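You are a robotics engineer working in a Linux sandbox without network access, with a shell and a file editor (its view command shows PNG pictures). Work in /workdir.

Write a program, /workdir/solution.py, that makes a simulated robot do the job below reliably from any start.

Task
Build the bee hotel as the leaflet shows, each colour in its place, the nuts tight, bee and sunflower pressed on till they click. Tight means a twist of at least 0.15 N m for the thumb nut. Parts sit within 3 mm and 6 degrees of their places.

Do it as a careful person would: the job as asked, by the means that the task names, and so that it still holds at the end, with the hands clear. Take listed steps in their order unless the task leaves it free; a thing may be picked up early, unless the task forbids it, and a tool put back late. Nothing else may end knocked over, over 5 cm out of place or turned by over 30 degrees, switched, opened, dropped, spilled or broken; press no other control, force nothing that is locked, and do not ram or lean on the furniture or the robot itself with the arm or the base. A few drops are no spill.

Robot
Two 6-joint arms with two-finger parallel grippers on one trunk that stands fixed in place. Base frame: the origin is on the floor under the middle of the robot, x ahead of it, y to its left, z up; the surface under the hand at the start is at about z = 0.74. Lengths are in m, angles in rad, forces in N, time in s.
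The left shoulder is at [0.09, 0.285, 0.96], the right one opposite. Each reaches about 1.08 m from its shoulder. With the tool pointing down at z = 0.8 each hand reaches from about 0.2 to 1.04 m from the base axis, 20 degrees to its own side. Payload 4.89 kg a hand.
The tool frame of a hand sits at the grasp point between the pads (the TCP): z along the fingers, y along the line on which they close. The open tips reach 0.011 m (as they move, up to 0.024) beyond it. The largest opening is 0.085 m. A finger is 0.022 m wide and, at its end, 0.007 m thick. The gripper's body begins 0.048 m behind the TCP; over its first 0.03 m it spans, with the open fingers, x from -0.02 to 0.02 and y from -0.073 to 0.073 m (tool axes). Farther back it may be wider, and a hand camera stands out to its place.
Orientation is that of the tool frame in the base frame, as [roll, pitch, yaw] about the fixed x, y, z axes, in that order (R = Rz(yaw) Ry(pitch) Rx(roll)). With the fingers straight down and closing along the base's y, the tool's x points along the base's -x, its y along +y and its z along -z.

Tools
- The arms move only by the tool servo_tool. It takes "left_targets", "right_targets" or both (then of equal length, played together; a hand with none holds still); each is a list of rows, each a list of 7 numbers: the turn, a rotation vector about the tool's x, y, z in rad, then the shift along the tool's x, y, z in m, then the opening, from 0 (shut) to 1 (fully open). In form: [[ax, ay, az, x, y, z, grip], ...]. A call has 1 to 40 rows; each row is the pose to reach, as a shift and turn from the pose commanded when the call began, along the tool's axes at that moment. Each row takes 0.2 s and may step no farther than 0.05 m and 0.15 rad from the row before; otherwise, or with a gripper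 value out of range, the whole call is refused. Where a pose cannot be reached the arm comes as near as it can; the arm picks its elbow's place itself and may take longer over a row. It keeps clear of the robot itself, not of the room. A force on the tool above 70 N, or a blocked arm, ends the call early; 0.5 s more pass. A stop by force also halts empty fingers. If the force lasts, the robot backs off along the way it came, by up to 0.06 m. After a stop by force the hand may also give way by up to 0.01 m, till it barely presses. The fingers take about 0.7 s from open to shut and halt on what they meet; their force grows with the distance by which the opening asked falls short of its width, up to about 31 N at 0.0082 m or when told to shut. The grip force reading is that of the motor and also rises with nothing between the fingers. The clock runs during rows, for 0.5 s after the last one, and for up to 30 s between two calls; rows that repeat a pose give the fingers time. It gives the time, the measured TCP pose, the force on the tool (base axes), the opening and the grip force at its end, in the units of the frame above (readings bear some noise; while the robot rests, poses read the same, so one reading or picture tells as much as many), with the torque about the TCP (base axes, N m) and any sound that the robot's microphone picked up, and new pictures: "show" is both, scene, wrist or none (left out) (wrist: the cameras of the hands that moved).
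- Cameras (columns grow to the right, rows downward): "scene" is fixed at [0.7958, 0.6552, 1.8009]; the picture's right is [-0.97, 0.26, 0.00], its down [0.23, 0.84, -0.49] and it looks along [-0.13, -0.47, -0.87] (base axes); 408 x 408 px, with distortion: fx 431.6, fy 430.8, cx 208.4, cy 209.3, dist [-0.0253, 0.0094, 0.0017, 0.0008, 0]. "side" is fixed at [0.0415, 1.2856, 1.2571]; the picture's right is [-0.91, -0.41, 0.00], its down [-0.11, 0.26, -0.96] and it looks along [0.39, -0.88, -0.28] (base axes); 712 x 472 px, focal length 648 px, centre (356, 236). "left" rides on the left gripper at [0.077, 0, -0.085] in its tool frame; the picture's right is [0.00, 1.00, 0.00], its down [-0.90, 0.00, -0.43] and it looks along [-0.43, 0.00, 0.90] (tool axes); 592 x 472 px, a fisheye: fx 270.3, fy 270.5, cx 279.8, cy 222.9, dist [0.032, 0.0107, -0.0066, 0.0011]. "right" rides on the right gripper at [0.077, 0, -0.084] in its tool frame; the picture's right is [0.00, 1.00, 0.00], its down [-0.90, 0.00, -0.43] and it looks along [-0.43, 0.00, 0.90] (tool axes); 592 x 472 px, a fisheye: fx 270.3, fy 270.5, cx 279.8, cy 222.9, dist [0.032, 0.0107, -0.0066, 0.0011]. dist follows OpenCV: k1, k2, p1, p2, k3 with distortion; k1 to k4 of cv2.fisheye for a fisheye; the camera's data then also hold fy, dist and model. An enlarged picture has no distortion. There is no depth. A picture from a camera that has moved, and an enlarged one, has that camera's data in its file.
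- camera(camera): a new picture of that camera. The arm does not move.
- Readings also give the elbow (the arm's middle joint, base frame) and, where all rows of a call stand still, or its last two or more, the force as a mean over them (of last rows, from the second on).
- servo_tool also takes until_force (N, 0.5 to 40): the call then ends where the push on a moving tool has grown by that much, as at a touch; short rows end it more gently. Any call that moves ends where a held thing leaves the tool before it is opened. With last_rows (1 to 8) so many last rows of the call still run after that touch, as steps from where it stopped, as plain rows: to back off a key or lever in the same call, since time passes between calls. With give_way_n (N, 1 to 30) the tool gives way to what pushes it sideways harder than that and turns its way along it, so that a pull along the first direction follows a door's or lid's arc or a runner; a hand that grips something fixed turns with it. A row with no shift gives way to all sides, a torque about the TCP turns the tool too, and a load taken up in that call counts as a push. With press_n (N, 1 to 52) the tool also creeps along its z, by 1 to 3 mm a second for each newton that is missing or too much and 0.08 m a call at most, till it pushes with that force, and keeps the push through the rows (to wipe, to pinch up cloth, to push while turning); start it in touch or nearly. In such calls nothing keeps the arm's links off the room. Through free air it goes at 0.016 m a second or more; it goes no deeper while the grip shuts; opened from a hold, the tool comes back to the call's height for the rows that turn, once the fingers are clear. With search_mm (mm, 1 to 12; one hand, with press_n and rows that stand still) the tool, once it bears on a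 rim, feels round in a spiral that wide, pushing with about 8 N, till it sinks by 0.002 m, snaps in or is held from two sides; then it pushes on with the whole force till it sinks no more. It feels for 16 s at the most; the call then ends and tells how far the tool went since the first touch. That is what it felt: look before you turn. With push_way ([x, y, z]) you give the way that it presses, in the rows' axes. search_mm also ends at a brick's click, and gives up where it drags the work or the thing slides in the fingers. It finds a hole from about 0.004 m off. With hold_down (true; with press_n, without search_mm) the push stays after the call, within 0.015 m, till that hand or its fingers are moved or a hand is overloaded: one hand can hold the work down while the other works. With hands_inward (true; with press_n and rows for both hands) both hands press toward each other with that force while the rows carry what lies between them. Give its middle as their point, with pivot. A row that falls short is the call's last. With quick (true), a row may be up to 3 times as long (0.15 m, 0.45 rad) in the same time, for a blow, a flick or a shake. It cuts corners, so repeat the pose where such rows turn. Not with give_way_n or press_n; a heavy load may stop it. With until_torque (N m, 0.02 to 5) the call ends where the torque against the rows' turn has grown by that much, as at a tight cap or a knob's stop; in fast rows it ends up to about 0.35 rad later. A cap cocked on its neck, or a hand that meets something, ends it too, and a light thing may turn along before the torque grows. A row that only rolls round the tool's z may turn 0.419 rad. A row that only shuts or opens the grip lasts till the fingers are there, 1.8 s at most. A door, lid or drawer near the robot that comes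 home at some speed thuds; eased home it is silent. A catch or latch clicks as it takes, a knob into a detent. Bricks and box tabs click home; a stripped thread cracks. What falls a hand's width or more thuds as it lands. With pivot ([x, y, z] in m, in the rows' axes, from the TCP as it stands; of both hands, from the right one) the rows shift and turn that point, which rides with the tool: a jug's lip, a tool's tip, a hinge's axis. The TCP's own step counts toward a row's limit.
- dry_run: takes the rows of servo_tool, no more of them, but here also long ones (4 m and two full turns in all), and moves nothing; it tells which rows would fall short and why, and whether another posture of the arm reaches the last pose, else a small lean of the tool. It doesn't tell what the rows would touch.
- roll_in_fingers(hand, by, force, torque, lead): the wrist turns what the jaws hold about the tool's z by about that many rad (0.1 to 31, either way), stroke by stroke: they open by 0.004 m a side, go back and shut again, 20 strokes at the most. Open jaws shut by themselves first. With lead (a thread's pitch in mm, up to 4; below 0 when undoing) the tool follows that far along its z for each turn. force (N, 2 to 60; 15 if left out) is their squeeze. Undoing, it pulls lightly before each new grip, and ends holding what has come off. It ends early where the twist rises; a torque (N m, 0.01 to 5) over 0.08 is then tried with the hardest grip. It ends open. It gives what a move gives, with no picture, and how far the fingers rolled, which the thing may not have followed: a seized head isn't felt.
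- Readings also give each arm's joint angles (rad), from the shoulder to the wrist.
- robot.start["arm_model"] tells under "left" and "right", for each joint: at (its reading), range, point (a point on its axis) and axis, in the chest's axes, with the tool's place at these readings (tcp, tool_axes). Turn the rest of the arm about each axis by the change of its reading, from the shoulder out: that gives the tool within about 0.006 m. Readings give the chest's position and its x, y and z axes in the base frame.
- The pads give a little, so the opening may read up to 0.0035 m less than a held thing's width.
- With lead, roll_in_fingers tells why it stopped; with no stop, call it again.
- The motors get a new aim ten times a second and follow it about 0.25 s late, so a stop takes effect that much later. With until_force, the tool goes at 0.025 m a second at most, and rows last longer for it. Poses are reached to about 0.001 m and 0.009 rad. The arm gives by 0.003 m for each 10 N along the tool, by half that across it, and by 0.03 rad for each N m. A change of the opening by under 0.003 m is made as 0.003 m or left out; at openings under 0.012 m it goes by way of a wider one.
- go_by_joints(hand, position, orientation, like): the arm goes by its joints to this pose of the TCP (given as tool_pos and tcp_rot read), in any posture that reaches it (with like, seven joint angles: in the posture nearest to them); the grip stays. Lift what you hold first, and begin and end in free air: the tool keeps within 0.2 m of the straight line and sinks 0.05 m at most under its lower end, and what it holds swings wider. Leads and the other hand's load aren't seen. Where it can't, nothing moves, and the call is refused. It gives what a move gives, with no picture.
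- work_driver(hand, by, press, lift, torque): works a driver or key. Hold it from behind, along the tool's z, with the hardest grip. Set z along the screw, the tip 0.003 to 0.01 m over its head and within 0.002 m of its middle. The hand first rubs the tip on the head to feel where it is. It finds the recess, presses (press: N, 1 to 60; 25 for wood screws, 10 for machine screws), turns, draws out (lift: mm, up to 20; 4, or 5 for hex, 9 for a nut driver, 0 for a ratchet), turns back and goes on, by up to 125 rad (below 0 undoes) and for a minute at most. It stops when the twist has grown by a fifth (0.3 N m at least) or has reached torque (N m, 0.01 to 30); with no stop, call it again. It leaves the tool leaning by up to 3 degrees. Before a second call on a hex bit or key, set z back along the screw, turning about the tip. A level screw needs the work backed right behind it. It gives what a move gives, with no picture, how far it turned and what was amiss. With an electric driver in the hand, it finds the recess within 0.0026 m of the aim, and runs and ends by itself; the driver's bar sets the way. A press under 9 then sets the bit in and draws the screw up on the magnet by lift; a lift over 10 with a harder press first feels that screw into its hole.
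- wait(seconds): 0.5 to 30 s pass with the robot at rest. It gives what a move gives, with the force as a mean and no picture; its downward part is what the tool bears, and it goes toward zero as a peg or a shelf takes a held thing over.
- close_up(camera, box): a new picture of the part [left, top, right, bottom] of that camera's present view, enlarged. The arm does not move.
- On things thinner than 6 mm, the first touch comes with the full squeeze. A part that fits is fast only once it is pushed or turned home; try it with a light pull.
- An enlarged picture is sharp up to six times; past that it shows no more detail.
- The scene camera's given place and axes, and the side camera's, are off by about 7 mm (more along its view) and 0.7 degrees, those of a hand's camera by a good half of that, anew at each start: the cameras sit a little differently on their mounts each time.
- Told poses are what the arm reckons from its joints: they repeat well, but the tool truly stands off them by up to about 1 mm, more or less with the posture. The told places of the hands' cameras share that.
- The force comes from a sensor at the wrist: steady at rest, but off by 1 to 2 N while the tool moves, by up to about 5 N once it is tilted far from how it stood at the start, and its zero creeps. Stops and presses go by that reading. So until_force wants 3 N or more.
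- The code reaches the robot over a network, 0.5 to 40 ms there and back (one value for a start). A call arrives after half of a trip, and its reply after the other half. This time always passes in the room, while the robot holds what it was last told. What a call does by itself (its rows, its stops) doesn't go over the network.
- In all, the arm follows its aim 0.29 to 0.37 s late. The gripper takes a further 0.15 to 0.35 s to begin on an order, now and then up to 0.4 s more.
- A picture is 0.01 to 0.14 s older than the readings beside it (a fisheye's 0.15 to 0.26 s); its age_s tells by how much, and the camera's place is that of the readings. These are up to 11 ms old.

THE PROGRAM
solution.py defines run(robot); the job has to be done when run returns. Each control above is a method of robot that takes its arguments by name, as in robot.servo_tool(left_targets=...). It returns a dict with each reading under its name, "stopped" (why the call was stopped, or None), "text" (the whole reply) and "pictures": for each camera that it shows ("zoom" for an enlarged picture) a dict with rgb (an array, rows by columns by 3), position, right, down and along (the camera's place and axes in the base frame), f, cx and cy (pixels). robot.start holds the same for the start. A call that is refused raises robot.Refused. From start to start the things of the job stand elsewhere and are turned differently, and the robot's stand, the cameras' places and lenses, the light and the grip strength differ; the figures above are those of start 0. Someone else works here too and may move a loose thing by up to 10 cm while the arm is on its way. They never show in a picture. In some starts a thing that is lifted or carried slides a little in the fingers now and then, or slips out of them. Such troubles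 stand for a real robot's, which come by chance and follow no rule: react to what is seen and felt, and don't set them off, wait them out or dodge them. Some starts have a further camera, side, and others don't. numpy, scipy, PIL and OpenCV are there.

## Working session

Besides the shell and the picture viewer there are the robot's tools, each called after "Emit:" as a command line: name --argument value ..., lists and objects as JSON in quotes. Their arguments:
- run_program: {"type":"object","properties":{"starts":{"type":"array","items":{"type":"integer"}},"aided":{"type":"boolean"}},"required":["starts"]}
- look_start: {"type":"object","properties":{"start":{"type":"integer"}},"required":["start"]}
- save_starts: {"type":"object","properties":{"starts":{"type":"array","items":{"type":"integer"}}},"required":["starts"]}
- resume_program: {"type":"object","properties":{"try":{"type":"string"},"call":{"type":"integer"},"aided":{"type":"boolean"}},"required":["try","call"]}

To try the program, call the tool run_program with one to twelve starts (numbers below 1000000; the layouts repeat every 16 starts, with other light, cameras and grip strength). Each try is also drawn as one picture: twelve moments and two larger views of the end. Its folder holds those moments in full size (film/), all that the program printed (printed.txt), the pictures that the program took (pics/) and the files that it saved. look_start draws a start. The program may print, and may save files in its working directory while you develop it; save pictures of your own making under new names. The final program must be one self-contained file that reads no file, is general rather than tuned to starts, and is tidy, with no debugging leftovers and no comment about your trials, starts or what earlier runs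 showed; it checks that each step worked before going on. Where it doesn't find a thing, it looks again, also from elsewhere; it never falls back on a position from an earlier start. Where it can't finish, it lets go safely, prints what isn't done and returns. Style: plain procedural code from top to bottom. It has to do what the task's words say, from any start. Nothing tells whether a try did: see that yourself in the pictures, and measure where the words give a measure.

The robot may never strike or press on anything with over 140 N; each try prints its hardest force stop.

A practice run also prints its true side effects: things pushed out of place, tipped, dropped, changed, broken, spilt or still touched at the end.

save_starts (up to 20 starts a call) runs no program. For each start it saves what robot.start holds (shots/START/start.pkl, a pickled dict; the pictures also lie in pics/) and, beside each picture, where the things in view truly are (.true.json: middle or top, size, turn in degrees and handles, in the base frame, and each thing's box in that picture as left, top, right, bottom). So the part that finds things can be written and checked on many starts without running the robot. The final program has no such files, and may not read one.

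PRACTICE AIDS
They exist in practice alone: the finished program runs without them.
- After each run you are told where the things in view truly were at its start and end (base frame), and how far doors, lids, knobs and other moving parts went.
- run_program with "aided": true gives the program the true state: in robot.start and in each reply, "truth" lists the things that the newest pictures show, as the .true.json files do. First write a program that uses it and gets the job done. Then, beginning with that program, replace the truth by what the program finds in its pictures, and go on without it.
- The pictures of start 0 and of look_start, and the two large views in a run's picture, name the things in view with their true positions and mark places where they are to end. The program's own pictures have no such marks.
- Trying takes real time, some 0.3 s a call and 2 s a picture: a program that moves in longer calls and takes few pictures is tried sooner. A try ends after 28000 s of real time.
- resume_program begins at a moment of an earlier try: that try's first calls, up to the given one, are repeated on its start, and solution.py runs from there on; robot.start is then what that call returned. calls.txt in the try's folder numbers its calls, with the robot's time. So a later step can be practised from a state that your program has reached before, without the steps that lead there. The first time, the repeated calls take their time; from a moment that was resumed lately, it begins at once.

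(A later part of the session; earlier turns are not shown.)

```bash
cd /workdir/dev/src; cat 00*.py 10_shapes.py 20_vision.py
```

```text
"""Builds the bee hotel: canes, wall slats, rim, thumb nuts, sunflower and bee.

Lengths are in mm and poses are 4 x 4 matrices in the base frame; only the calls to the
robot use metres. A thing's own frame has its origin under its middle, with z up.
"""
import contextlib

import cv2
import numpy as np
from numpy.linalg import inv, norm
from scipy.spatial import ConvexHull, cKDTree
from scipy.spatial.transform import Rotation

HANDS = ('left', 'right')
UP = np.array([0.0, 0.0, 1.0])


# ---------------------------------------------------------------- geometry

def frame(x=0.0, y=0.0, z=0.0, yaw=0.0):
    c, s = np.cos(yaw), np.sin(yaw)
    return np.array([[c, -s, 0, x], [s, c, 0, y], [0, 0, 1, z], [0, 0, 0, 1.0]])


def twist(six):
    """The pose that turns by six[:3] (a rotation vector) and shifts by six[3:]."""
    pose = np.eye(4)
    pose[:3, :3] = Rotation.from_rotvec(six[:3]).as_matrix()
    pose[:3, 3] = six[3:]
    return pose


def carried(pose, points):
    return points @ pose[:3, :3].T + pose[:3, 3]


def raised(pose, height):
    return frame(z=height) @ pose


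def yaw_of(pose):
    return np.arctan2(pose[1, 0], pose[0, 0])


def lean_of(pose):
    return np.arccos(np.clip(pose[2, 2], -1, 1))


def wrapped(angle):
    return (angle + np.pi) % (2 * np.pi) - np.pi


def polar(radius, degrees):
    return radius * np.cos(np.radians(degrees)), radius * np.sin(np.radians(degrees))


def oval(a, b=None, at=(0, 0), turn=0.0, corners=32):
    t = np.arange(corners) * 2 * np.pi / corners
    return np.c_[a * np.cos(t), (b or a) * np.sin(t)] @ frame(yaw=turn)[:2, :2].T + at


def hexagon(apothem):
    return oval(apothem / np.cos(np.pi / 6), turn=np.pi / 6, corners=6)


def oblong(x0, x1, y0, y1):
    return np.array([[x0, y0], [x1, y0], [x1, y1], [x0, y1]], float)


def at_height(outline, z):
    return np.c_[outline, np.full(len(outline), float(z))]


def along(path, gap):
    """Evenly spread points on a closed path, and the path's direction at each."""
    points, ways = [], []
    for a, b in zip(path, np.roll(path, -1, 0)):
        count = max(1 if len(path) > 6 else 6, round(norm(b - a) / gap))
        points.append(a + np.outer((np.arange(count) + 0.5) / count, b - a))
        ways.append(np.tile((b - a) / norm(b - a), (count, 1)))
    return np.vstack(points), np.vstack(ways)


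def body(outline, z0, z1, top=None):
    """A convex body: its faces, for sight lines, and points all over it, for clearances."""
    low, high = at_height(outline, z0), at_height(outline if top is None else top, z1)
    faces = np.unique(ConvexHull(np.vstack([low, high])).equations.round(5), axis=0)
    rings = [low + (high - low) * t for t in np.linspace(0, 1, int((z1 - z0) / 9) + 2)]
    rings += [high.mean(0) + (high - high.mean(0)) * t for t in (0.25, 0.5, 0.75)]
    points = np.vstack([np.vstack([ring, along(ring, 5)[0]]) for ring in rings])
    keep = np.unique((points / 3).round(), axis=0, return_index=True)[1]
    return dict(faces=faces, points=points[keep], corners=np.vstack([low, high]))


def hidden(points, eye, pose, bodies, margin):
    """Which points the bodies, grown by the margin, hide from the eye."""
    points, eye = carried(inv(pose), points), carried(inv(pose), eye)
    result = np.zeros(len(points), bool)
    for one in bodies:
        normals, offsets = one['faces'][:, :3], one['faces'][:, 3]
        rate = (eye - points) @ normals.T + 1e-9
        t = (margin - offsets - points @ normals.T) / rate
        result |= np.where(rate < 0, t, 0).max(1).clip(0) < np.where(rate > 0, t, 1).min(1)
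    return result


# ---------------------------------------------------------------- the kit
# bodies: convex pieces.  walls: upright outlines, seen as silhouettes.  lines: edges between
# two colours.  paint: (colour, weight, outline, height), with weights below 0 for "not here".

STUD_RADIUS = 61.5
STUD_ANGLES = (90, 210, 330)
SOCKETS = [(0, 0)] + [polar(29, a) for a in range(0, 360, 60)]
STUDS = [polar(STUD_RADIUS, a) for a in STUD_ANGLES]
PEGS = [polar(STUD_RADIUS, a) for a in (30, 150)]
SLAT = np.array([[-40, -5], [40, -5], [34.3, 5], [-34.3, 5]])
WINGS = [oval(7.5, 3.6, (-1, 4.8 * side), -0.48 * side, 20) for side in (1, -1)]
PETALS = np.array([polar(r, a + b) for a in range(0, 360, 36)
                   for r, b in ((18.7, 0), (17.0, 10.5), (14.3, 18), (17.0, 25.5))])
RIM_SIDES = [np.vstack([np.roll(hexagon(78), -k, 0)[:2], np.roll(hexagon(46), -k, 0)[1::-1]])
             for k in range(6)]

SHAPES = {
    'cane': dict(
        bodies=[body(oval(11.8, corners=16), 0.8, 53.6)],
        walls=[(oval(11.8), 0.8, 53.6)],
        lines=[at_height(oval(5), 55)],
        paint=[('own', 0.6, oval(8), 55), ('own', 0.2, oval(8), 38), ('own', 0.2, oval(8), 20),
               ('own', -0.3, oval(1.5), 55), ('own', -0.5, oval(16), 55)]),
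    'slat': dict(
        bodies=[body(SLAT, 0, 66)],
        walls=[(SLAT, 0, 66)],
        lines=[],
        paint=[('own', 0.7, oblong(-33, 33, -2.5, 2.5), 66), ('own', 0.3, oblong(-33, 33, -2.5, 2.5), 45),
               ('own', -0.7, oblong(-46, 46, -10, 10), 66)]),
    'rim': dict(
        bodies=[body(side, 0, 9) for side in RIM_SIDES] + [body(oval(2, at=p, corners=6), 9, 15) for p in PEGS],
        walls=[(hexagon(78), 0, 9), (hexagon(46)[::-1], 0, 9)],
        lines=[at_height(oval(3.6, at=p, corners=12), 9) for p in STUDS],
        paint=[('teal', 0.45, hexagon(74.5), 9), ('teal', 0.45, hexagon(49), 9),
               ('teal', -0.5, hexagon(83), 9), ('teal', -0.5, hexagon(41), 9)]
        + [('black', 0.03, oval(16, 3.5, polar(62, a), np.radians(a + 90)), 9) for a in (240, 300)]
        + [('black', 0.013, oval(1.5, at=p), 9) for p in STUDS]),
    'nut': dict(
        bodies=[body(oval(12.9, corners=16), 4.6, 13.4), body(oval(6, corners=8), 0, 4.6)],
        walls=[(oval(12.9), 4.6, 13.4)],
        lines=[at_height(oval(3.3), 14)],
        paint=[('yellow', 0.5, oval(6), 14), ('yellow', 0.5, oval(10), 14), ('yellow', -0.6, oval(17.5), 8),
               ('brown', -0.5, oval(5.5), 14), ('black', -0.5, oval(8), 14), ('white', -0.5, oval(6), 14)]),
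    'sunflower': dict(
        bodies=[body(oval(14.3, corners=10, turn=np.pi / 10), 0, 3.3), body(oval(7.5, corners=16), 3.3, 13.4)],
        walls=[(PETALS, 0, 3.3), (oval(7.5), 3.3, 13.4)],
        lines=[],
        paint=[('yellow', 0.4, oval(12.5), 3), ('yellow', 0.1, oval(16, corners=10), 3), ('brown', 0.5, oval(4), 14),
               ('yellow', -0.1, oval(18, corners=10, turn=np.pi / 10), 3), ('yellow', -0.5, oval(23), 3)]),
    'bee': dict(
        bodies=[body(oval(16, 8.4, corners=16), 0, 10.5)],
        walls=[(oval(16, 8.4), 0, 10.5)],
        lines=[at_height(wing, 14.9) for wing in WINGS],
        paint=[('white', 0.2, oval(4.5, 1.5, (-1, 4.8 * side), -0.48 * side), 15) for side in (1, -1)]
        + [('black', 0.2, oval(1, 3, (13, 0)), 11), ('black', 0.1, oval(0.5, 2, (-14, 0)), 10),
           ('yellow', 0.15, oval(0.5, 4, (8.7, 0)), 13), ('yellow', 0.15, oval(0.5, 4, (-10, 0)), 12),
           ('table', 0.6, oval(23, 17), 8), ('table', -0.6, oval(12, 5), 11), ('yellow', -0.4, oval(1, 3, (13, 0)), 11)]),
    'board': dict(
        bodies=[body(hexagon(82), 0, 16), body(hexagon(47), 16, 46), body(oblong(-13, 13, 85, 120), 0, 5)]
        + [body(oval(3, at=p, corners=8), 16, 90) for p in STUDS],
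        walls=[(hexagon(82), 0, 16), (hexagon(47), 16, 46)],
        lines=[at_height(oval(12.3, at=p, corners=24), 46) for p in SOCKETS] + [at_height(hexagon(70.85), 16)],
        paint=[('brown', 0.6, hexagon(77), 16), ('brown', 0.2, oblong(-8, 8, 98, 114), 5),
               ('wood', 0.2, hexagon(44), 46), ('brown', -0.6, hexagon(89), 10)]),
    'rack': dict(
        bodies=[body(oblong(-52, 52, -60, 60), 0, 18)],
        walls=[(oblong(-52, 52, -60, 60), 0.5, 18)],
        lines=[],
        paint=[('wood', 0.6, oblong(-47, 47, -55, 55), 18), ('wood', -0.6, oblong(-60, 60, -68, 68), 14)]),
    'leaflet': dict(
        bodies=[body(oblong(0, 200, -211, 211), 0, 262, oblong(148, 152, -211, 211))],
        walls=[],
        lines=[np.array([[0, -211, 2], [150, -211, 263], [150, 211, 263], [0, 211, 2.0]])],
        paint=[('white', 0.25, oblong(z * 0.577 - 1, z * 0.577 + 1, -204, 204), z) for z in (8, 60)]
        + [('white', 0.125, oval(1, 4, (z * 0.577, y)), z) for z in (8, 60) for y in (-202, 202)]
        + [('white', -0.125, oval(1, 4, (z * 0.577, y)), z) for z in (8, 60) for y in (-224, 224)]
        + [('white', -0.5, oblong(-12, -10, -204, 204), 0)]),
    'table': dict(
        bodies=[], walls=[], lines=[],
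        paint=[('table', 1.0, oblong(-380, 380, -630, 630), 0), ('table', -1.0, oblong(-420, 420, -670, 670), 0)]),
}
RACK_SLOTS = [frame(0, y, 8) for y in (-42, 0, 42)]

# The things on the table. One that rests in a rack or on the board has that as its holder,
# and its pose is then given in the holder's frame.
things = []


def new_thing(kind, colour=None, pose=None, holder=None):
    return dict(kind=kind, colour=colour, pose=np.eye(4) if pose is None else pose, holder=holder,
                done=False, moves=0)


def pose_of(thing):
    return thing['pose'] if thing['holder'] is None else pose_of(thing['holder']) @ thing['pose']


def set_pose(thing, pose):
    thing['pose'] = pose if thing['holder'] is None else inv(pose_of(thing['holder'])) @ pose


def load_of(holder):
    return [thing for thing in things if thing['holder'] is holder]


def name_of(thing):
    return ' '.join(word for word in (thing['colour'], thing['kind']) if word)


def first(kind):
    return next((thing for thing in things if thing['kind'] == kind), None)


def all_like(kind, colour):
    return [thing for thing in things if (thing['kind'], thing['colour']) == (kind, colour)]


def forget(thing):
    things[:] = others_than(thing)


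def others_than(thing):
    return [other for other in things if other is not thing]


# ---------------------------------------------------------------- pictures

# Ranges of lightness, red over green and blue over green, as logarithms against the table top.
COLOURS = {
    'table': ((-0.9, 0.6), (-0.05, 0.05), (-0.06, 0.06)),
    'green': ((-1.6, 0.6), (-1.0, -0.07), (-2.0, -0.14)),
    'teal': ((-1.2, 0.6), (-2.0, -0.17), (0.02, 1.0)),
    'beige': ((-0.75, 0.6), (0.0, 0.21), (-0.42, -0.14)),
    'wood': ((-0.8, 0.6), (0.035, 0.2), (-0.32, -0.05)),
    'brown': ((-2.0, -0.5), (0.11, 1.0), (-0.42, 0.1)),
    'yellow': ((-1.3, 0.9), (0.02, 0.6), (-3.0, -0.45)),
    'white': ((-0.7, 0.9), (-0.13, 0.04), (0.05, 0.3)),
    'black': ((-5.0, -0.75), (-0.4, 0.13), (-0.3, 0.5)),
}
SOFTNESS = (0.25, 0.05, 0.06)

camera_error = {hand: np.eye(4) for hand in HANDS}    # true camera pose in the frame of the told one
table_tint = {}                                       # the table's hue as each camera sees it
table_height = {hand: 740.0 for hand in HANDS}        # as each arm reckons it


def fingertip_reach(opening):
    """How far the fingertips stand beyond the TCP; the fingers swing on 57 mm links."""
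    return np.sqrt(57.1 ** 2 - (opening / 2 - 4.9) ** 2) - 32.5


def gripper_boxes(opening):
    """The hand as boxes (x0, x1, y0, y1, z0, z1) in the tool frame; mirror them in y for the rest."""
    tip, y = fingertip_reach(opening), opening / 2
    return np.array([
        [-11, 11, y, y + 7, tip - 38, tip], [-8, 8, y, y + 13, tip - 38, tip - 6],
        [-13, 13, y, y + 19, tip - 44, tip - 34], [-15, 15, y, y + 32, tip - 60, tip - 42],
        [-20, 20, min(y, 10), min(y + 48, 70), tip - 76, tip - 56], [-20, 20, 0, 72, -100, -48],
        [-42, 42, 0, 44, -190, -96], [-60, 60, 0, 60, -310, -180],
        [62, 99, 0, 14, -118, -81], [-56, -30, 0, 17, -122, -79]], float)


def camera_pose(pic):
    return pic['told'] @ camera_error[pic['hand']]


def project(pic, points, camera=None):
    q = carried(inv(camera_pose(pic) if camera is None else camera), points)
    off_axis = np.hypot(q[:, 0], q[:, 1]) + 1e-9
    angle = np.arctan2(off_axis, q[:, 2])
    return q[:, :2] * (lens_radius(pic, angle) / off_axis)[:, None] * pic['focal'] + pic['centre']


def lens_radius(pic, angle):
    if pic['fisheye'] is None:
        return np.tan(np.minimum(angle, 1.5))
    return angle * np.polyval([*pic['fisheye'][::-1], 1], np.minimum(angle, 1.5) ** 2)


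def sight_lines(pic, pixels):
    """Unit vectors, in the base frame, along which these pixels look."""
    flat = (pixels - pic['centre']) / pic['focal']
    radius = norm(flat, axis=1) + 1e-9
    angles = np.linspace(0, 1.45, 400)
    angle = np.interp(radius, lens_radius(pic, angles), angles)
    return np.c_[flat * (np.sin(angle) / radius)[:, None], np.cos(angle)] @ camera_pose(pic)[:3, :3].T


def sample(image, pixels):
    return cv2.remap(image, pixels.astype(np.float32), None, cv2.INTER_LINEAR)


def prepare(raw, hand, tool, opening, load=()):
    """A hand camera's picture with its geometry, the part that the gripper leaves clear, and its tints."""
    u, _, vt = np.linalg.svd(np.c_[raw['right'], raw['down'], raw['along']])
    told = frame(*np.array(raw['position']) * 1000)
    told[:3, :3] = u @ vt
    pic = dict(hand=hand, told=told, tool=tool, centre=np.array([raw['cx'], raw['cy']]),
               focal=np.array([raw['f'], raw.get('fy', raw['f'])]),
               fisheye=raw['dist'] if raw.get('model') == 'fisheye' else None,
               rgb=cv2.GaussianBlur(raw['rgb'].astype(np.float32), (0, 0), 0.8), shares={})
    height, width = raw['rgb'].shape[:2]
    grid = np.stack(np.meshgrid(np.arange(2, width, 4), np.arange(2, height, 4)), -1)
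    rays = sight_lines(pic, grid.reshape(-1, 2))
    eye = camera_pose(pic)[:3, 3]
    signs = np.array([[1, 0, 0], [-1, 0, 0], [0, 1, 0], [0, -1, 0], [0, 0, 1], [0, 0, -1]])
    boxes = [dict(faces=np.c_[signs * [1, side, 1], -b[1::2].repeat(2) * [1, 0, 1, 0, 1, 0]
                              + b[::2].repeat(2) * [0, 1, 0, 1, 0, 1]])
             for b in gripper_boxes(opening)[:6] for side in (1, -1)]
    clear = ~hidden(eye + 400 * rays, eye, tool, boxes, 1.0)
    for thing in load:
        clear &= ~hidden(eye + 400 * rays, eye, pose_of(thing), SHAPES[thing['kind']]['bodies'], 5.0)
    if pic['fisheye'] is not None:
        clear &= rays @ told[:3, 2] > np.cos(1.03)
    small = cv2.erode(clear.reshape(grid.shape[:2]).astype(np.float32), np.ones((3, 3)))
    pic['clear'] = cv2.resize(small, (width, height))
    logs = np.log(pic['rgb'] + 8)
    tints = np.dstack([logs[..., 1], logs[..., 0] - logs[..., 1], logs[..., 2] - logs[..., 1]])
    seen = tints[2::4, 2::4].reshape(-1, 3)[clear]
    if hand not in table_tint:
        table_tint[hand] = np.median(tints[2::4, 2::4].reshape(-1, 3)[clear & (rays[:, 2] < -0.85)], axis=0)[1:]
    hue = table_tint[hand]
    for _ in range(3):
        bare = (norm(seen[:, 1:] - hue, axis=1) < 0.045) & (seen[:, 0] > np.percentile(seen[:, 0], 90) - 0.7)
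        if bare.sum() > 200:
            hue = np.median(seen[bare, 1:], axis=0)
    lightness = np.percentile(seen[bare, 0], 60) if bare.sum() > 200 else np.percentile(seen[:, 0], 85)
    pic['tints'] = (tints - np.r_[lightness, hue]).astype(np.float32)
    return pic


def share_of(pic, colour):
    """For each pixel, from 0 to 1, how far it has this colour."""
    if colour not in pic['shares']:
        share = 1.0
        for k, ((low, high), soft) in enumerate(zip(COLOURS[colour], SOFTNESS)):
            tint = pic['tints'][..., k]
            share = share * np.clip(np.minimum(tint - low, high - tint) / soft + 0.5, 0, 1)
        pic['shares'][colour] = share
    return pic['shares'][colour]


# ---------------------------------------------------------------- finding things by their colours

def paint_of(thing):
    """The colours of a thing, and of what rests in it, as (colour, weight, points in its frame)."""
    marks = []
    for one in [thing] + load_of(thing):
        place = np.eye(4) if one is thing else one['pose']
        for colour, weight, outline, z in SHAPES[one['kind']]['paint']:
            points = at_height(outline, z)
            points = along(points, 2)[0] if len(outline) < 10 else points
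            marks.append((one['colour'] if colour == 'own' else colour, weight, carried(place, points)))
    total = sum(weight for _, weight, _ in marks if weight > 0)
    return [(colour, weight / total, points) for colour, weight, points in marks]


def plan_view(pics, colour, z, xs, ys):
    """A map of a colour on the level z above the table, merged from all the pictures."""
    total, weights = 0.0, 1e-3
    for pic in pics:
        key = (z, xs[0], ys[0], len(xs), len(ys))
        if key not in pic.setdefault('levels', {}):
            points = np.stack(np.meshgrid(xs, ys, [table_height[pic['hand']] + z], indexing='ij'), -1).reshape(-1, 3)
            pixels = project(pic, points).reshape(len(xs), len(ys), 2).astype(np.float32)
            steepness = (pic['told'][2, 3] - points[:, 2]) / norm(points - pic['told'][:3, 3], axis=1)
            weight = sample(pic['clear'], pixels) * (steepness ** 4).reshape(len(xs), len(ys))
            pic['levels'][key] = pixels, weight.astype(np.float32)
        pixels, weight = pic['levels'][key]
        total, weights = total + weight * sample(share_of(pic, colour), pixels), weights + weight
    return (total / weights).astype(np.float32)


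def match(pics, thing, area, cell, yaws, base=0.0, avoid=()):
    """The upright pose, with its middle within the area, at which the thing's colours fit best."""
    marks = paint_of(thing)
    half = int(max(norm(points[:, :2], axis=1).max() for _, _, points in marks) / cell) + 1
    xs = np.arange(area[0] - half * cell, area[1] + (half + 1) * cell, cell)
    ys = np.arange(area[2] - half * cell, area[3] + (half + 1) * cell, cell)
    layers = {}
    for colour, weight, points in marks:
        layers.setdefault((colour, round(points[:, 2].mean() + base)), []).append((weight, points))
    maps = {key: plan_view(pics, *key, xs, ys) for key in layers}
    xs, ys = xs[half:-half], ys[half:-half]
    taken = np.zeros((len(xs), len(ys)), np.uint8)
    for other in avoid:
        for one in SHAPES[other['kind']]['bodies']:
            corners = (carried(pose_of(other), one['corners'])[:, :2] - [xs[0], ys[0]]) / cell
            cv2.fillConvexPoly(taken, cv2.convexHull(corners[:, ::-1].round().astype(np.int32)), 1)
    taken = cv2.dilate(taken, np.ones((3, 3), np.uint8), iterations=max(1, int(7 / cell)))
    best = -np.inf, None
    for yaw in yaws:
        score = -9.0 * taken
        for key, parts in layers.items():
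            kernel = np.zeros((2 * half + 1, 2 * half + 1), np.float32)
            for weight, points in parts:
                cells = (carried(frame(yaw=yaw), points)[:, :2] / cell).round().astype(int) + half
                np.add.at(kernel, (cells[:, 0], cells[:, 1]), weight / len(points))
            score = score + cv2.matchTemplate(maps[key], kernel, cv2.TM_CCORR)
        i, j = np.unravel_index(score.argmax(), score.shape)
        if score[i, j] > best[0]:
            best = float(score[i, j]), frame(xs[i], ys[j], table_height[pics[0]['hand']] + base, yaw)
    return best


def around(pose, radius):
    return pose[0, 3] - radius, pose[0, 3] + radius, pose[1, 3] - radius, pose[1, 3] + radius


# ---------------------------------------------------------------- measuring things by their edges

def edges_facing(shape, eye):
    """Points on those edges of a shape that are turned toward the eye, and their directions."""
    found = [along(line, 3) for line in shape['lines']]
    for outline, z0, z1 in shape['walls']:
        sides = np.roll(outline, -1, 0) - outline
        facing = (sides[:, ::-1] * [1, -1] * (eye[:2] - outline)).sum(1) > 0
        for z, sign in ((z0, 1), (z1, -1)):
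            points, ways = along(at_height(outline, z), 3)
            shown = sign * (ways[:, 1::-1] * [1, -1] * (eye - points)[:, :2]).sum(1) * (eye[2] - z) > 0
            found.append((points[shown], ways[shown]))
        for corner in outline[facing != np.roll(facing, 1)]:
            zs = np.arange(z0 + 1.5, z1 - 1, 2.5)
            if norm(eye[:2] - corner) > 0.15 * abs(eye[2]):
                found.append((np.c_[np.tile(corner, (len(zs), 1)), zs], np.tile(UP, (len(zs), 1))))
    return (np.vstack(part) for part in zip(*found))


def edges_in_view(pic, thing, pose):
    """The edges of a thing, and of the parts fitted to it, that the picture should show, in the thing's frame."""
    eye = camera_pose(pic)[:3, 3]
    places = [pose if one is thing else pose @ one['pose'] if one['holder'] is thing else pose_of(one) for one in things]
    nearby = [(one, place) for one, place in zip(things, places) if norm(place[:2, 3] - pose[:2, 3]) < 260]
    found = []
    for one, place in nearby:
        if one is thing or one['holder'] is thing and one['done']:
            points, ways = edges_facing(SHAPES[one['kind']], carried(inv(place), eye))
            points, ways = carried(place, points), ways @ place[:3, :3].T
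            keep = sample(pic['clear'], project(pic, points)[None])[0] > 0.99
            for other, other_place in nearby:
                margin = -0.3 if other is one else 0.3 if other is one['holder'] else 1.2
                keep[keep] = ~hidden(points[keep], eye, other_place, SHAPES[other['kind']]['bodies'], margin)
            found.append((carried(inv(pose), points[keep]), ways[keep] @ pose[:3, :3]))
    return (np.vstack(part) for part in zip(*found))


def edge_pixels(pic, pose, points, ways):
    """Where edge points appear, the direction across the edge at each, and the pixels to a mm."""
    pixels = project(pic, carried(pose, points))
    run = project(pic, carried(pose, points + 0.1 * ways)) - pixels
    across = run[:, ::-1] * [1, -1] / (norm(run, axis=1, keepdims=True) + 1e-12)
    return pixels, across, pic['focal'][0] / norm(carried(pose, points).mean(0) - pic['told'][:3, 3])


def edge_gaps(pic):
    """For eight directions, each pixel's distance from the nearest edge that faces that way."""
    if 'gaps' not in pic:
        smooth = cv2.GaussianBlur(pic['rgb'], (0, 0), 1.0)
        dx, dy = (cv2.Sobel(smooth, cv2.CV_32F, *way, scale=4) for way in ((1, 0), (0, 1)))
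        channel = np.hypot(dx, dy).argmax(2)[..., None]
        dx, dy = (np.take_along_axis(slope, channel, 2)[..., 0] for slope in (dx, dy))
        level = max(20.0, 2.5 * float(np.percentile(np.hypot(dx, dy), 35)))
        edges = cv2.Canny(dx.astype(np.int16), dy.astype(np.int16), level, 1.6 * level, L2gradient=True) > 0
        facing = np.arctan2(dy, dx)
        pic['gaps'] = np.array([cv2.distanceTransform(np.uint8(~edges | (abs(np.sin(facing - a)) > 0.33)), cv2.DIST_L2, 3)
                                for a in np.arange(8) * np.pi / 8])
    return pic['gaps']


def search(pic, thing, guess, spans, axes=None):
    """Tries all twists within the spans, and gives the pose whose edges lie best on the picture's."""
    axes = guess if axes is None else axes
    points, ways = edges_in_view(pic, thing, guess)
    if len(points) < 8:
        return guess
    points, ways = points[::len(points) // 120 + 1], ways[::len(points) // 120 + 1]
    _, across, scale = edge_pixels(pic, guess, points, ways)
    facing = np.round(np.arctan2(across[:, 1], across[:, 0]) * 8 / np.pi).astype(int) % 8
    local, gaps = carried(inv(axes) @ guess, points), edge_gaps(pic)
    steps = [0.8 / norm(local, axis=1).max()] * 3 + [0.7] * 3
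    values = [np.arange(-(span // step), span // step + 1) * step for span, step in zip(spans, steps)]
    turns, shifts = (np.stack(np.meshgrid(*part), -1).reshape(-1, 3) for part in (values[:3], values[3:]))
    best = -np.inf, None
    for turn in turns:
        moved = (carried(twist([*turn, 0, 0, 0]), local) + shifts[:, None]).reshape(-1, 3)
        pixels = project(pic, carried(axes, moved)).round().clip(0, np.array(gaps.shape[:0:-1]) - 1).astype(int)
        gap = gaps[np.tile(facing, len(shifts)), pixels[:, 1], pixels[:, 0]].clip(0, 99).reshape(len(shifts), -1)
        changes = np.c_[np.tile(turn, (len(shifts), 1)), shifts]
        score = np.exp(-0.5 * (gap / max(1.2, 0.45 * scale)) ** 2).mean(1) - 0.03 * norm(changes / np.maximum(spans, 1e-6), axis=1)
        if score.max() > best[0]:
            best = score.max(), changes[score.argmax()]
    return axes @ twist(best[1]) @ inv(axes) @ guess


def observe(pic, thing, pose, window):
    """Looks across each expected edge, window mm to both sides, for the sharpest change of colour."""
    points, ways = edges_in_view(pic, thing, pose)
    if len(points) == 0:
        return dict(pic=pic, points=points, pixels=np.zeros((0, 2)), across=np.zeros((0, 2)), expected=0, scale=1.0)
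    pixels, across, scale = edge_pixels(pic, pose, points, ways)
    run = across[:, ::-1] * [-1, 1]
    width = max(2.0, window * scale)
    steps = np.arange(-width - 1, width + 1.01, 0.5)
    lines = pixels[:, None] + across[:, None] * steps[:, None]
    profile = sum(sample(pic['rgb'], lines + run[:, None] * shift) for shift in (-1.5, 0, 1.5)) / 3
    change = norm(profile[:, 2:] - profile[:, :-2], axis=2)
    before, here, after = change[:, :-2], change[:, 1:-1], change[:, 2:]
    peaks = here * (here >= before) * (here >= after)
    k = np.arange(len(points)), np.argmax(np.sqrt(peaks) * np.exp(-0.5 * (steps[2:-2] / width) ** 2), axis=1)
    offset = steps[2:-2][k[1]] + 0.25 * (before - after)[k] / np.minimum((before - 2 * here + after)[k], -1e-6)
    good = peaks[k] > max(2.0, 2.2 * np.percentile(change, 20))
    return dict(pic=pic, points=points[good], pixels=(pixels + across * offset[:, None])[good],
                across=across[good], expected=len(points), scale=scale)


def misses(seen, pose, camera=None):
    """How far, in mm, the observed edges lie from where this pose puts them."""
    pixels = project(seen['pic'], carried(pose, seen['points']), camera)
    return ((pixels - seen['pixels']) * seen['across']).sum(1) / seen['scale']


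def solve(residuals, start, slack, noise):
    """Robust least squares for a correction whose parts are each expected within their slack of 0."""
    slack = np.array(slack, float)
    free = slack > 0

    def spread(x):
        full = np.zeros(len(slack))
        full[free] = x * slack[free]
        return full

    x = start[free] / slack[free]
    for _ in range(3):
        r = residuals(spread(x)) / noise
        slope = np.array([residuals(spread(x + 1e-3 * unit)) / noise - r for unit in np.eye(len(x))]).T / 1e-3
        step = np.zeros(len(x))
        for _ in range(6):
            weighted = slope.T * 0.5 / (1 + (r + slope @ step) ** 2)
            step = -np.linalg.solve(weighted @ slope + np.eye(len(x)), weighted @ r + x)
        x = x + step
    return spread(x)


def measure(pic, thing, guess, slack, windows=(1.2, 0.8, 0.5), axes=None):
    """Fits a thing's edges. The correction is a twist in the given axes, or in the thing's own.

    Returns the pose, and the share and the number of the expected edge points that were found there."""
    axes = guess if axes is None else axes
    six = np.zeros(6)

    def posed(change):
        return axes @ twist(change) @ inv(axes) @ guess

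    for window in windows:
        seen = observe(pic, thing, posed(six), window)
        if len(seen['points']) < 8:
            return guess, 0.0, 0
        six = solve(lambda change: misses(seen, posed(change)), six, slack, max(0.2, window / 3))
    hits = int((abs(misses(seen, posed(six))) < 0.7 * max(windows[-1], 1 / seen['scale'])).sum())
    return posed(six), hits / seen['expected'], hits

cat: '00*.py': No such file or directory
```

```bash
cd /workdir/dev/src; cat 30_arms.py 40_plan.py 45_leaflet.py
```

```text
# ---------------------------------------------------------------- the arms

FULL_OPENING = 85.0
LONGEST_STRETCH = 806.0      # from the shoulder to the end of the forearm
WIDEST_ROLL = 2.9
CARRY_HEIGHT = 108.0         # of whatever hangs lowest, above the table
CAMERA_PLACE = np.array([77.0, 0.0, -85.0])

link = dict(robot=None, surveys=0, heard='')
hands = {hand: dict(new_thing('hand'), asked=FULL_OPENING) for hand in HANDS}


class Trouble(Exception):
    """A step did not work; the message says how."""


class Missing(Trouble):
    """A thing is not where it was last seen."""


def take_readings(reply):
    for hand, state in hands.items():
        if hand + '_tool_pos' in reply:
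            state['pose'] = frame(*np.array(reply[hand + '_tool_pos']) * 1000)
            state['pose'][:3, :3] = Rotation.from_euler('xyz', reply[hand + '_tcp_rot']).as_matrix()
            state['opening'] = reply[hand + '_grip_width'] * 1000
            state['force'] = np.array(reply[hand + '_ft_force'])


def call(control, **arguments):
    try:
        reply = getattr(link['robot'], control)(**arguments)
    except link['robot'].Refused as refusal:
        raise Trouble(f'{control} was refused: {refusal}')
    take_readings(reply)
    link['heard'] += ' '.join(line for line in reply['text'].splitlines() if line.startswith('heard'))
    return reply


def tool_of(hand):
    return hands[hand]['pose']


def other_hand(hand):
    return HANDS[1 - HANDS.index(hand)]


def pointing_down(yaw=0.0, tilt=0.0):
    """The tool's axes with the fingers down, then tilted about the line on which they close."""
    return frame(yaw=yaw) @ twist([0, np.pi - tilt, 0, 0, 0, 0])


def posture(hand, tool):
    """The arm's pan and stretch, the wrist's roll, and the middles of the two wrist housings."""
    side = 1 if hand == 'left' else -1
    shoulder = hands[hand]['shoulder']
    wrist = tool[:3, 3] - 242 * tool[:3, 2] - shoulder
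    pan = np.arctan2(wrist[1], wrist[0]) + side * np.arcsin(min(1.0, 134 / norm(wrist[:2])))
    across = np.array([-np.sin(pan), np.cos(pan), 0])
    ahead = np.cross(tool[:3, 2], across)
    ahead /= norm(ahead)
    housings = np.array([wrist - 100 * ahead, wrist - 100 * ahead + side * 134 * across])
    roll = np.arctan2(-tool[:3, 1] @ ahead, tool[:3, 1] @ np.cross(ahead, tool[:3, 2]))
    return pan, norm(housings[1]), roll, housings + shoulder


def reaches(hand, tool, spare=0.0):
    pan, stretch, roll, _ = posture(hand, tool)
    return 190 < stretch < LONGEST_STRETCH - spare and abs(roll) < WIDEST_ROLL - spare / 40 and abs(pan) < 1.25


def between(hand, start, goal, step):
    """Poses on a straight way, turning the way round that keeps the wrist within its range."""
    ends = []
    for pose in (start, goal):
        axis = np.cross(-UP, pose[:3, 2])
        lean = axis / (norm(axis) + 1e-12) * np.arccos(np.clip(-pose[2, 2], -1, 1))
        yaw = yaw_of(twist([*-lean, 0, 0, 0]) @ pose @ inv(pointing_down()))
        pan, _, roll, _ = posture(hand, pose)
        ends.append(np.r_[lean, pose[:3, 3], pan + roll + wrapped(yaw - pan - roll)])
    change = ends[1] - ends[0]
    count = int(max(norm(change[3:6]) / step, (norm(change[:3]) + abs(change[6])) / 0.13)) + 1
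    return [twist(e[:6]) @ pointing_down(e[6]) for e in np.linspace(ends[0], ends[1], count + 1)[1:]]


def play(hand, poses, **options):
    """Runs the tool through these poses, a row for each, in as many calls as that takes."""
    while True:
        rows = []
        for pose in poses[:40]:
            change = inv(tool_of(hand)) @ pose
            turn = Rotation.from_matrix(change[:3, :3]).as_rotvec()
            if norm(turn) > 2.7:
                break
            rows.append([*map(float, turn), *map(float, change[:3, 3] / 1000), hands[hand]['asked'] / FULL_OPENING])
        reply = call('servo_tool', **{hand + '_targets': rows}, **options)
        poses = poses[len(rows):]
        if reply['stopped'] or not poses:
            return reply


def move(hand, goal, step=40.0, **options):
    return play(hand, between(hand, tool_of(hand), goal, step) + [goal] * 2, **options)


def set_opening(hand, opening):
    hands[hand]['asked'] = float(np.clip(opening, 0, FULL_OPENING))
    return play(hand, [tool_of(hand)] * 2)


# ---------------------------------------------------------------- keeping clear

def points_of(some_things):
    return np.vstack([np.zeros((0, 3))] + [carried(pose_of(thing), one['points'])
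                                           for thing in some_things for one in SHAPES[thing['kind']]['bodies']])


def resting_things():
    return [thing for thing in things if all(thing['holder'] is not state for state in hands.values())]


def boxes_with_load(hand):
    """The hand's boxes, and one around what it holds."""
    boxes = gripper_boxes(max(hands[hand]['opening'], hands[hand]['asked']))
    for thing in load_of(hands[hand]):
        corners = carried(thing['pose'], np.vstack([one['corners'] for one in SHAPES[thing['kind']]['bodies']]))
        corners[:, 1] = abs(corners[:, 1])
        boxes = np.vstack([boxes, np.c_[corners.min(0) * [1, 0, 1], corners.max(0)].ravel()])
    return boxes


def corners_of(tool, boxes):
    return carried(tool, np.vstack([boxes[:, [i, 3, k]] * [1, side, 1] for i in (0, 1) for k in (4, 5) for side in (1, -1)]))


def clearance(hand, tool, boxes, points):
    """The least gap, up to 40 mm, from the hand and wrist to these points, the table top and the walls."""
    local = carried(inv(tool), points)
    local = local[(norm(local[:, :2], axis=1) < 170) & (local[:, 2] < boxes[:, 5].max() + 40)]
    local[:, 1] = abs(local[:, 1])
    gaps = [norm(np.maximum(boxes[:, None, ::2] - local, local - boxes[:, None, 1::2]).clip(0), axis=2).min(initial=40)]
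    gaps.append(corners_of(tool, boxes[3:10])[:, 2].min() - table_height[hand])
    housings = posture(hand, tool)[3]
    tall = points[points[:, 2] > housings[:, 2].min() - 110]
    gaps.append(norm(tall - housings[:, None], axis=2).min(initial=200) - 68)
    if first('table'):
        walls = first('table')['pose'][:2, 3] * [1, -1] + [400, 650]
        gaps.append((walls - corners_of(tool, boxes)[:, :2] * [1, -1]).min())
        gaps.append((walls - housings[:, :2] * [1, -1]).min() - 68)
    return min(gaps)


def at_carry_height(hand, tool, boxes, height=CARRY_HEIGHT):
    return raised(tool, max(0.0, table_height[hand] + height - corners_of(tool, boxes)[:, 2].min()))


def way_to(hand, goal):
    """Poses that lead up, over the things on the table, and down to the goal."""
    start, boxes, points = tool_of(hand), boxes_with_load(hand), points_of(resting_things())
    best = -np.inf, None
    for height, pull in ((0, 0), (0, 60), (0, 140), (50, 0), (50, 140), (170, 0), (170, 220)):
        ends = [at_carry_height(hand, pose, boxes) for pose in (start, goal)]
        vias = [at_carry_height(hand, pose, boxes, CARRY_HEIGHT + height) for pose in ends]
        for via in vias:
            inward = hands[hand]['shoulder'][:2] - via[:2, 3]
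            via[:2, 3] += inward / norm(inward) * min(pull, max(0.0, norm(inward) - 480))
        stops = [ends[0], *vias, ends[1]] if height or pull else ends
        across = [pose for a, b in zip(stops, stops[1:]) for pose in between(hand, a, b, 40)]
        if all(reaches(hand, pose, -5) for pose in across):
            gap = min(clearance(hand, pose, boxes, points) for pose in across)
            if gap > best[0]:
                best = gap, between(hand, start, ends[0], 30) + [ends[0]] + across + between(hand, ends[1], goal, 30)
            if gap > 14:
                break
    if best[0] < 3:
        raise Trouble(f'the {hand} hand has no clear way')
    return best[1]


def travel(hand, goal, opening=None):
    """Takes a hand to a pose in free air, after the other one has made room."""
    if norm(tool_of(other_hand(hand))[:3, 3] - rest_pose(other_hand(hand))[:3, 3]) > 30:
        park(other_hand(hand))
    if opening is not None:
        hands[hand]['asked'] = opening
    near = raised(goal, 10)
    reply = play(hand, way_to(hand, near) + between(hand, near, goal, 5.5) + [goal] * 2)
    if reply['stopped'] or norm(tool_of(hand)[:3, 3] - goal[:3, 3]) > 8:
        raise Trouble(f'the {hand} hand was held up on its way: {reply["stopped"]}')


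def rest_pose(hand):
    return frame(440, 450 if hand == 'left' else -450, 1050) @ pointing_down()


def park(hand):
    play(hand, way_to(hand, rest_pose(hand)))


# ---------------------------------------------------------------- planning a grasp

# width: between the pads.  top, tips: heights of the part and of the fingertips on it.  spare: extra opening.
# seats: frames on the part whose y the fingers close along.  turns: that leave the part looking the same.
ALL_ROUND = np.radians(range(0, 360, 15))
ANY_SIDE = [frame(yaw=a) for a in ALL_ROUND]
BOTH_WAYS = [frame(), frame(yaw=np.pi)]
GRIPS = {
    'cane': dict(width=23.6, top=55.0, tips=39.0, spare=14, seats=ANY_SIDE, turns=ALL_ROUND),
    'slat': dict(width=10.0, top=66.0, tips=46.0, spare=11, seats=BOTH_WAYS, turns=[0]),
    'rim': dict(width=32.0, top=9.0, tips=1.8, spare=14, turns=[0],
                seats=[frame(*polar(62, a), 0, np.radians(a + b)) for a in range(0, 360, 60) for b in (90, -90)]),
    'nut': dict(width=25.8, top=14.0, tips=3.5, spare=12, seats=ANY_SIDE, turns=ALL_ROUND),
    'sunflower': dict(width=15.0, top=15.5, tips=5.0, spare=12, seats=ANY_SIDE, turns=np.radians(range(0, 360, 36))),
    'bee': dict(width=18.0, top=15.0, tips=2.0, spare=12, seats=BOTH_WAYS, turns=[0]),
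    'board': dict(width=6.0, top=90.0, tips=62.0, spare=20, turns=[0],
                  seats=[frame(*stud) @ side for stud in STUDS for side in ANY_SIDE[::2]]),
}
TILTS = (0.0, 0.15, -0.15, 0.3, -0.3, 0.45, -0.45, 0.6, -0.6, 0.75, -0.75)
HOVER = 55.0                 # the fingertips' height over a part while the camera looks at it
LETTING_GO = 7.0             # how much wider than the part the fingers open to leave it


def grasp_at(kind, seat, tilt):
    """The tool's pose in the part's frame, with the lowest corner of a pad at the height meant for the tips."""
    grip = GRIPS[kind]
    pivot = grip['tips'] + 6 * np.cos(tilt) + 11 * abs(np.sin(tilt))
    return seat @ frame(z=pivot) @ pointing_down(0, tilt) @ frame(z=6 - fingertip_reach(grip['width']))


def depth_of(thing):
    """How far down a part's sides the fingers reach."""
    return GRIPS[thing['kind']]['top'] - GRIPS[thing['kind']]['tips']


def release_height(thing):
    """Green canes go between others, so the fingers stay above those and let them slide the last bit."""
    return 56.8 - GRIPS['cane']['tips'] if thing['colour'] == 'green' else 0.0


def cost_at(hand, tool, opening, points, rise):
    """How awkward a pose, and the way up from it, is: infinite where it is out of reach or too tight."""
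    if not (reaches(hand, tool, 3) and reaches(hand, raised(tool, rise), 3)):
        return np.inf
    gap = clearance(hand, tool, gripper_boxes(opening), points)
    _, stretch, roll, _ = posture(hand, tool)
    if gap < 1.0:
        return np.inf
    return 10 / gap + (roll / 3) ** 4 + (stretch / LONGEST_STRETCH) ** 30


def share_unseen(thing, tool):
    """The share of a part's top that other things hide from the camera just before the grasp."""
    points = points_of([thing])
    points = points[points[:, 2] > points[:, 2].max() - 8][::4]
    eye = carried(raised(tool, depth_of(thing) + 6), CAMERA_PLACE)
    unseen = np.zeros(len(points), bool)
    for other in resting_things():
        if other is not thing and norm(pose_of(other)[:2, 3] - eye[:2]) < 260:
            unseen |= hidden(points, eye, pose_of(other), SHAPES[other['kind']]['bodies'], 1.0)
    return unseen.mean()


def cheapest_plan(thing, targets, tilts):
    """The best hand and grasp to bring a part to one of the target poses, and the turn that it gets there."""
    kind, grip, start = thing['kind'], GRIPS[thing['kind']], pose_of(thing)
    points = points_of([other for other in resting_things() if other is not thing])
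    middle = first('board')['pose'][:3, 3]
    best = dict(cost=np.inf)
    for tilt in tilts:
        for hand in HANDS:
            known = {}
            for seat in grip['seats']:
                grasp = grasp_at(kind, seat, tilt)
                taking = 8 * abs(tilt)
                if taking < best['cost']:
                    taking += cost_at(hand, start @ grasp, grip['width'] + grip['spare'], points, CARRY_HEIGHT)
                if taking < best['cost']:
                    taking += 8 * share_unseen(thing, start @ grasp)
                for target in targets if taking < best['cost'] else ():
                    for turn in grip['turns']:
                        tool = target @ frame(yaw=turn) @ grasp
                        key = tuple(tool.round(3).ravel() + 0.0)
                        if key not in known:
                            offset = tool[:2, 3] - middle[:2]
                            known[key] = 0.3 * (1 - offset @ tool[:2, 0] / max(30, norm(offset))) + cost_at(
                                hand, raised(tool, release_height(thing)), grip['width'] + LETTING_GO, points,
                                table_height[hand] + CARRY_HEIGHT - target[2, 3])
                        if taking + known[key] < best['cost']:
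                            best = dict(cost=taking + known[key], hand=hand, thing=thing, seat=seat,
                                        grasp=grasp, turn=turn)
                            best['tilt'] = tilt  # dev
    return best


def free_spots(thing):
    """Poses on the table, within easy reach of both hands if possible, with room all round."""
    points = points_of([other for other in resting_things() if other is not thing])[::3, :2]
    table = first('table')['pose']
    size = norm(points_of([new_thing(thing['kind'])])[:, :2], axis=1).max()
    spots = []
    for x in np.arange(-400 + size + 50, 200, 25) + table[0, 3]:
        for y in np.arange(-400, 401, 25):
            room = norm(points - [x, y], axis=1).min() - size
            farthest = max(norm(state['shoulder'][:2] - [x, y]) for state in hands.values())
            if room > 25 and x > 380:
                spots.append((min(room, 80) - max(0.0, farthest - 820), x, y))
    return [frame(x, y, table[2, 3], yaw_of(pose_of(thing))) for _, x, y in sorted(spots, reverse=True)[:3]]


def plan_for(parts, place):
    """Chooses one of the like parts, and a plan that fits it or else first sets it down within better reach."""
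    tilts = TILTS[:1] if parts[0]['kind'] == 'nut' else TILTS[:7]
    plans = []
    for thing in sorted(parts, key=lambda part: pose_of(part)[0, 3]):
        plans.append(dict(cheapest_plan(thing, [first('board')['pose'] @ place], tilts), direct=True))
        if plans[-1]['cost'] < 6:
            return plans[-1]
    for thing in parts if min(plan['cost'] for plan in plans) > 12 else ():
        relay = cheapest_plan(thing, free_spots(thing), TILTS)
        plans.append(dict(relay, cost=relay['cost'] + 8 + 100 * thing['moves'], direct=False))
    best = min(plans, key=lambda plan: plan['cost'])
    if best['cost'] > 300:
        raise Trouble(f'no hand can bring a {name_of(parts[0])} to its place')
    return best


# ---------------------------------------------------------------- what the leaflet shows

CANE_FLOOR, GROOVE_FLOOR = 16.0, 6.0
RIM_SEAT = GROOVE_FLOOR + 66
RIM_TOP = RIM_SEAT + 9

# In the leaflet's order: the kind and colour of each part, and its place in the board's frame.
STEPS = (
    [('cane', 'brown', frame(0, 0, CANE_FLOOR))]
    + [('cane', colour, frame(*polar(29, first_angle + a), CANE_FLOOR))
       for colour, first_angle in (('beige', 0), ('green', 60)) for a in (0, 120, 240)]
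    + [('slat', colour, frame(*polar(65.5, first_angle + a), GROOVE_FLOOR, np.radians(first_angle + a + 90)))
       for colour, first_angle in (('yellow', 0), ('white', 60)) for a in (0, 120, 240)]
    + [('rim', None, frame(0, 0, RIM_SEAT))]
    + [('nut', None, frame(*stud, RIM_TOP)) for stud in STUDS]
    + [('sunflower', None, frame(*PEGS[1], RIM_TOP)), ('bee', None, frame(*PEGS[0], RIM_TOP))])
```

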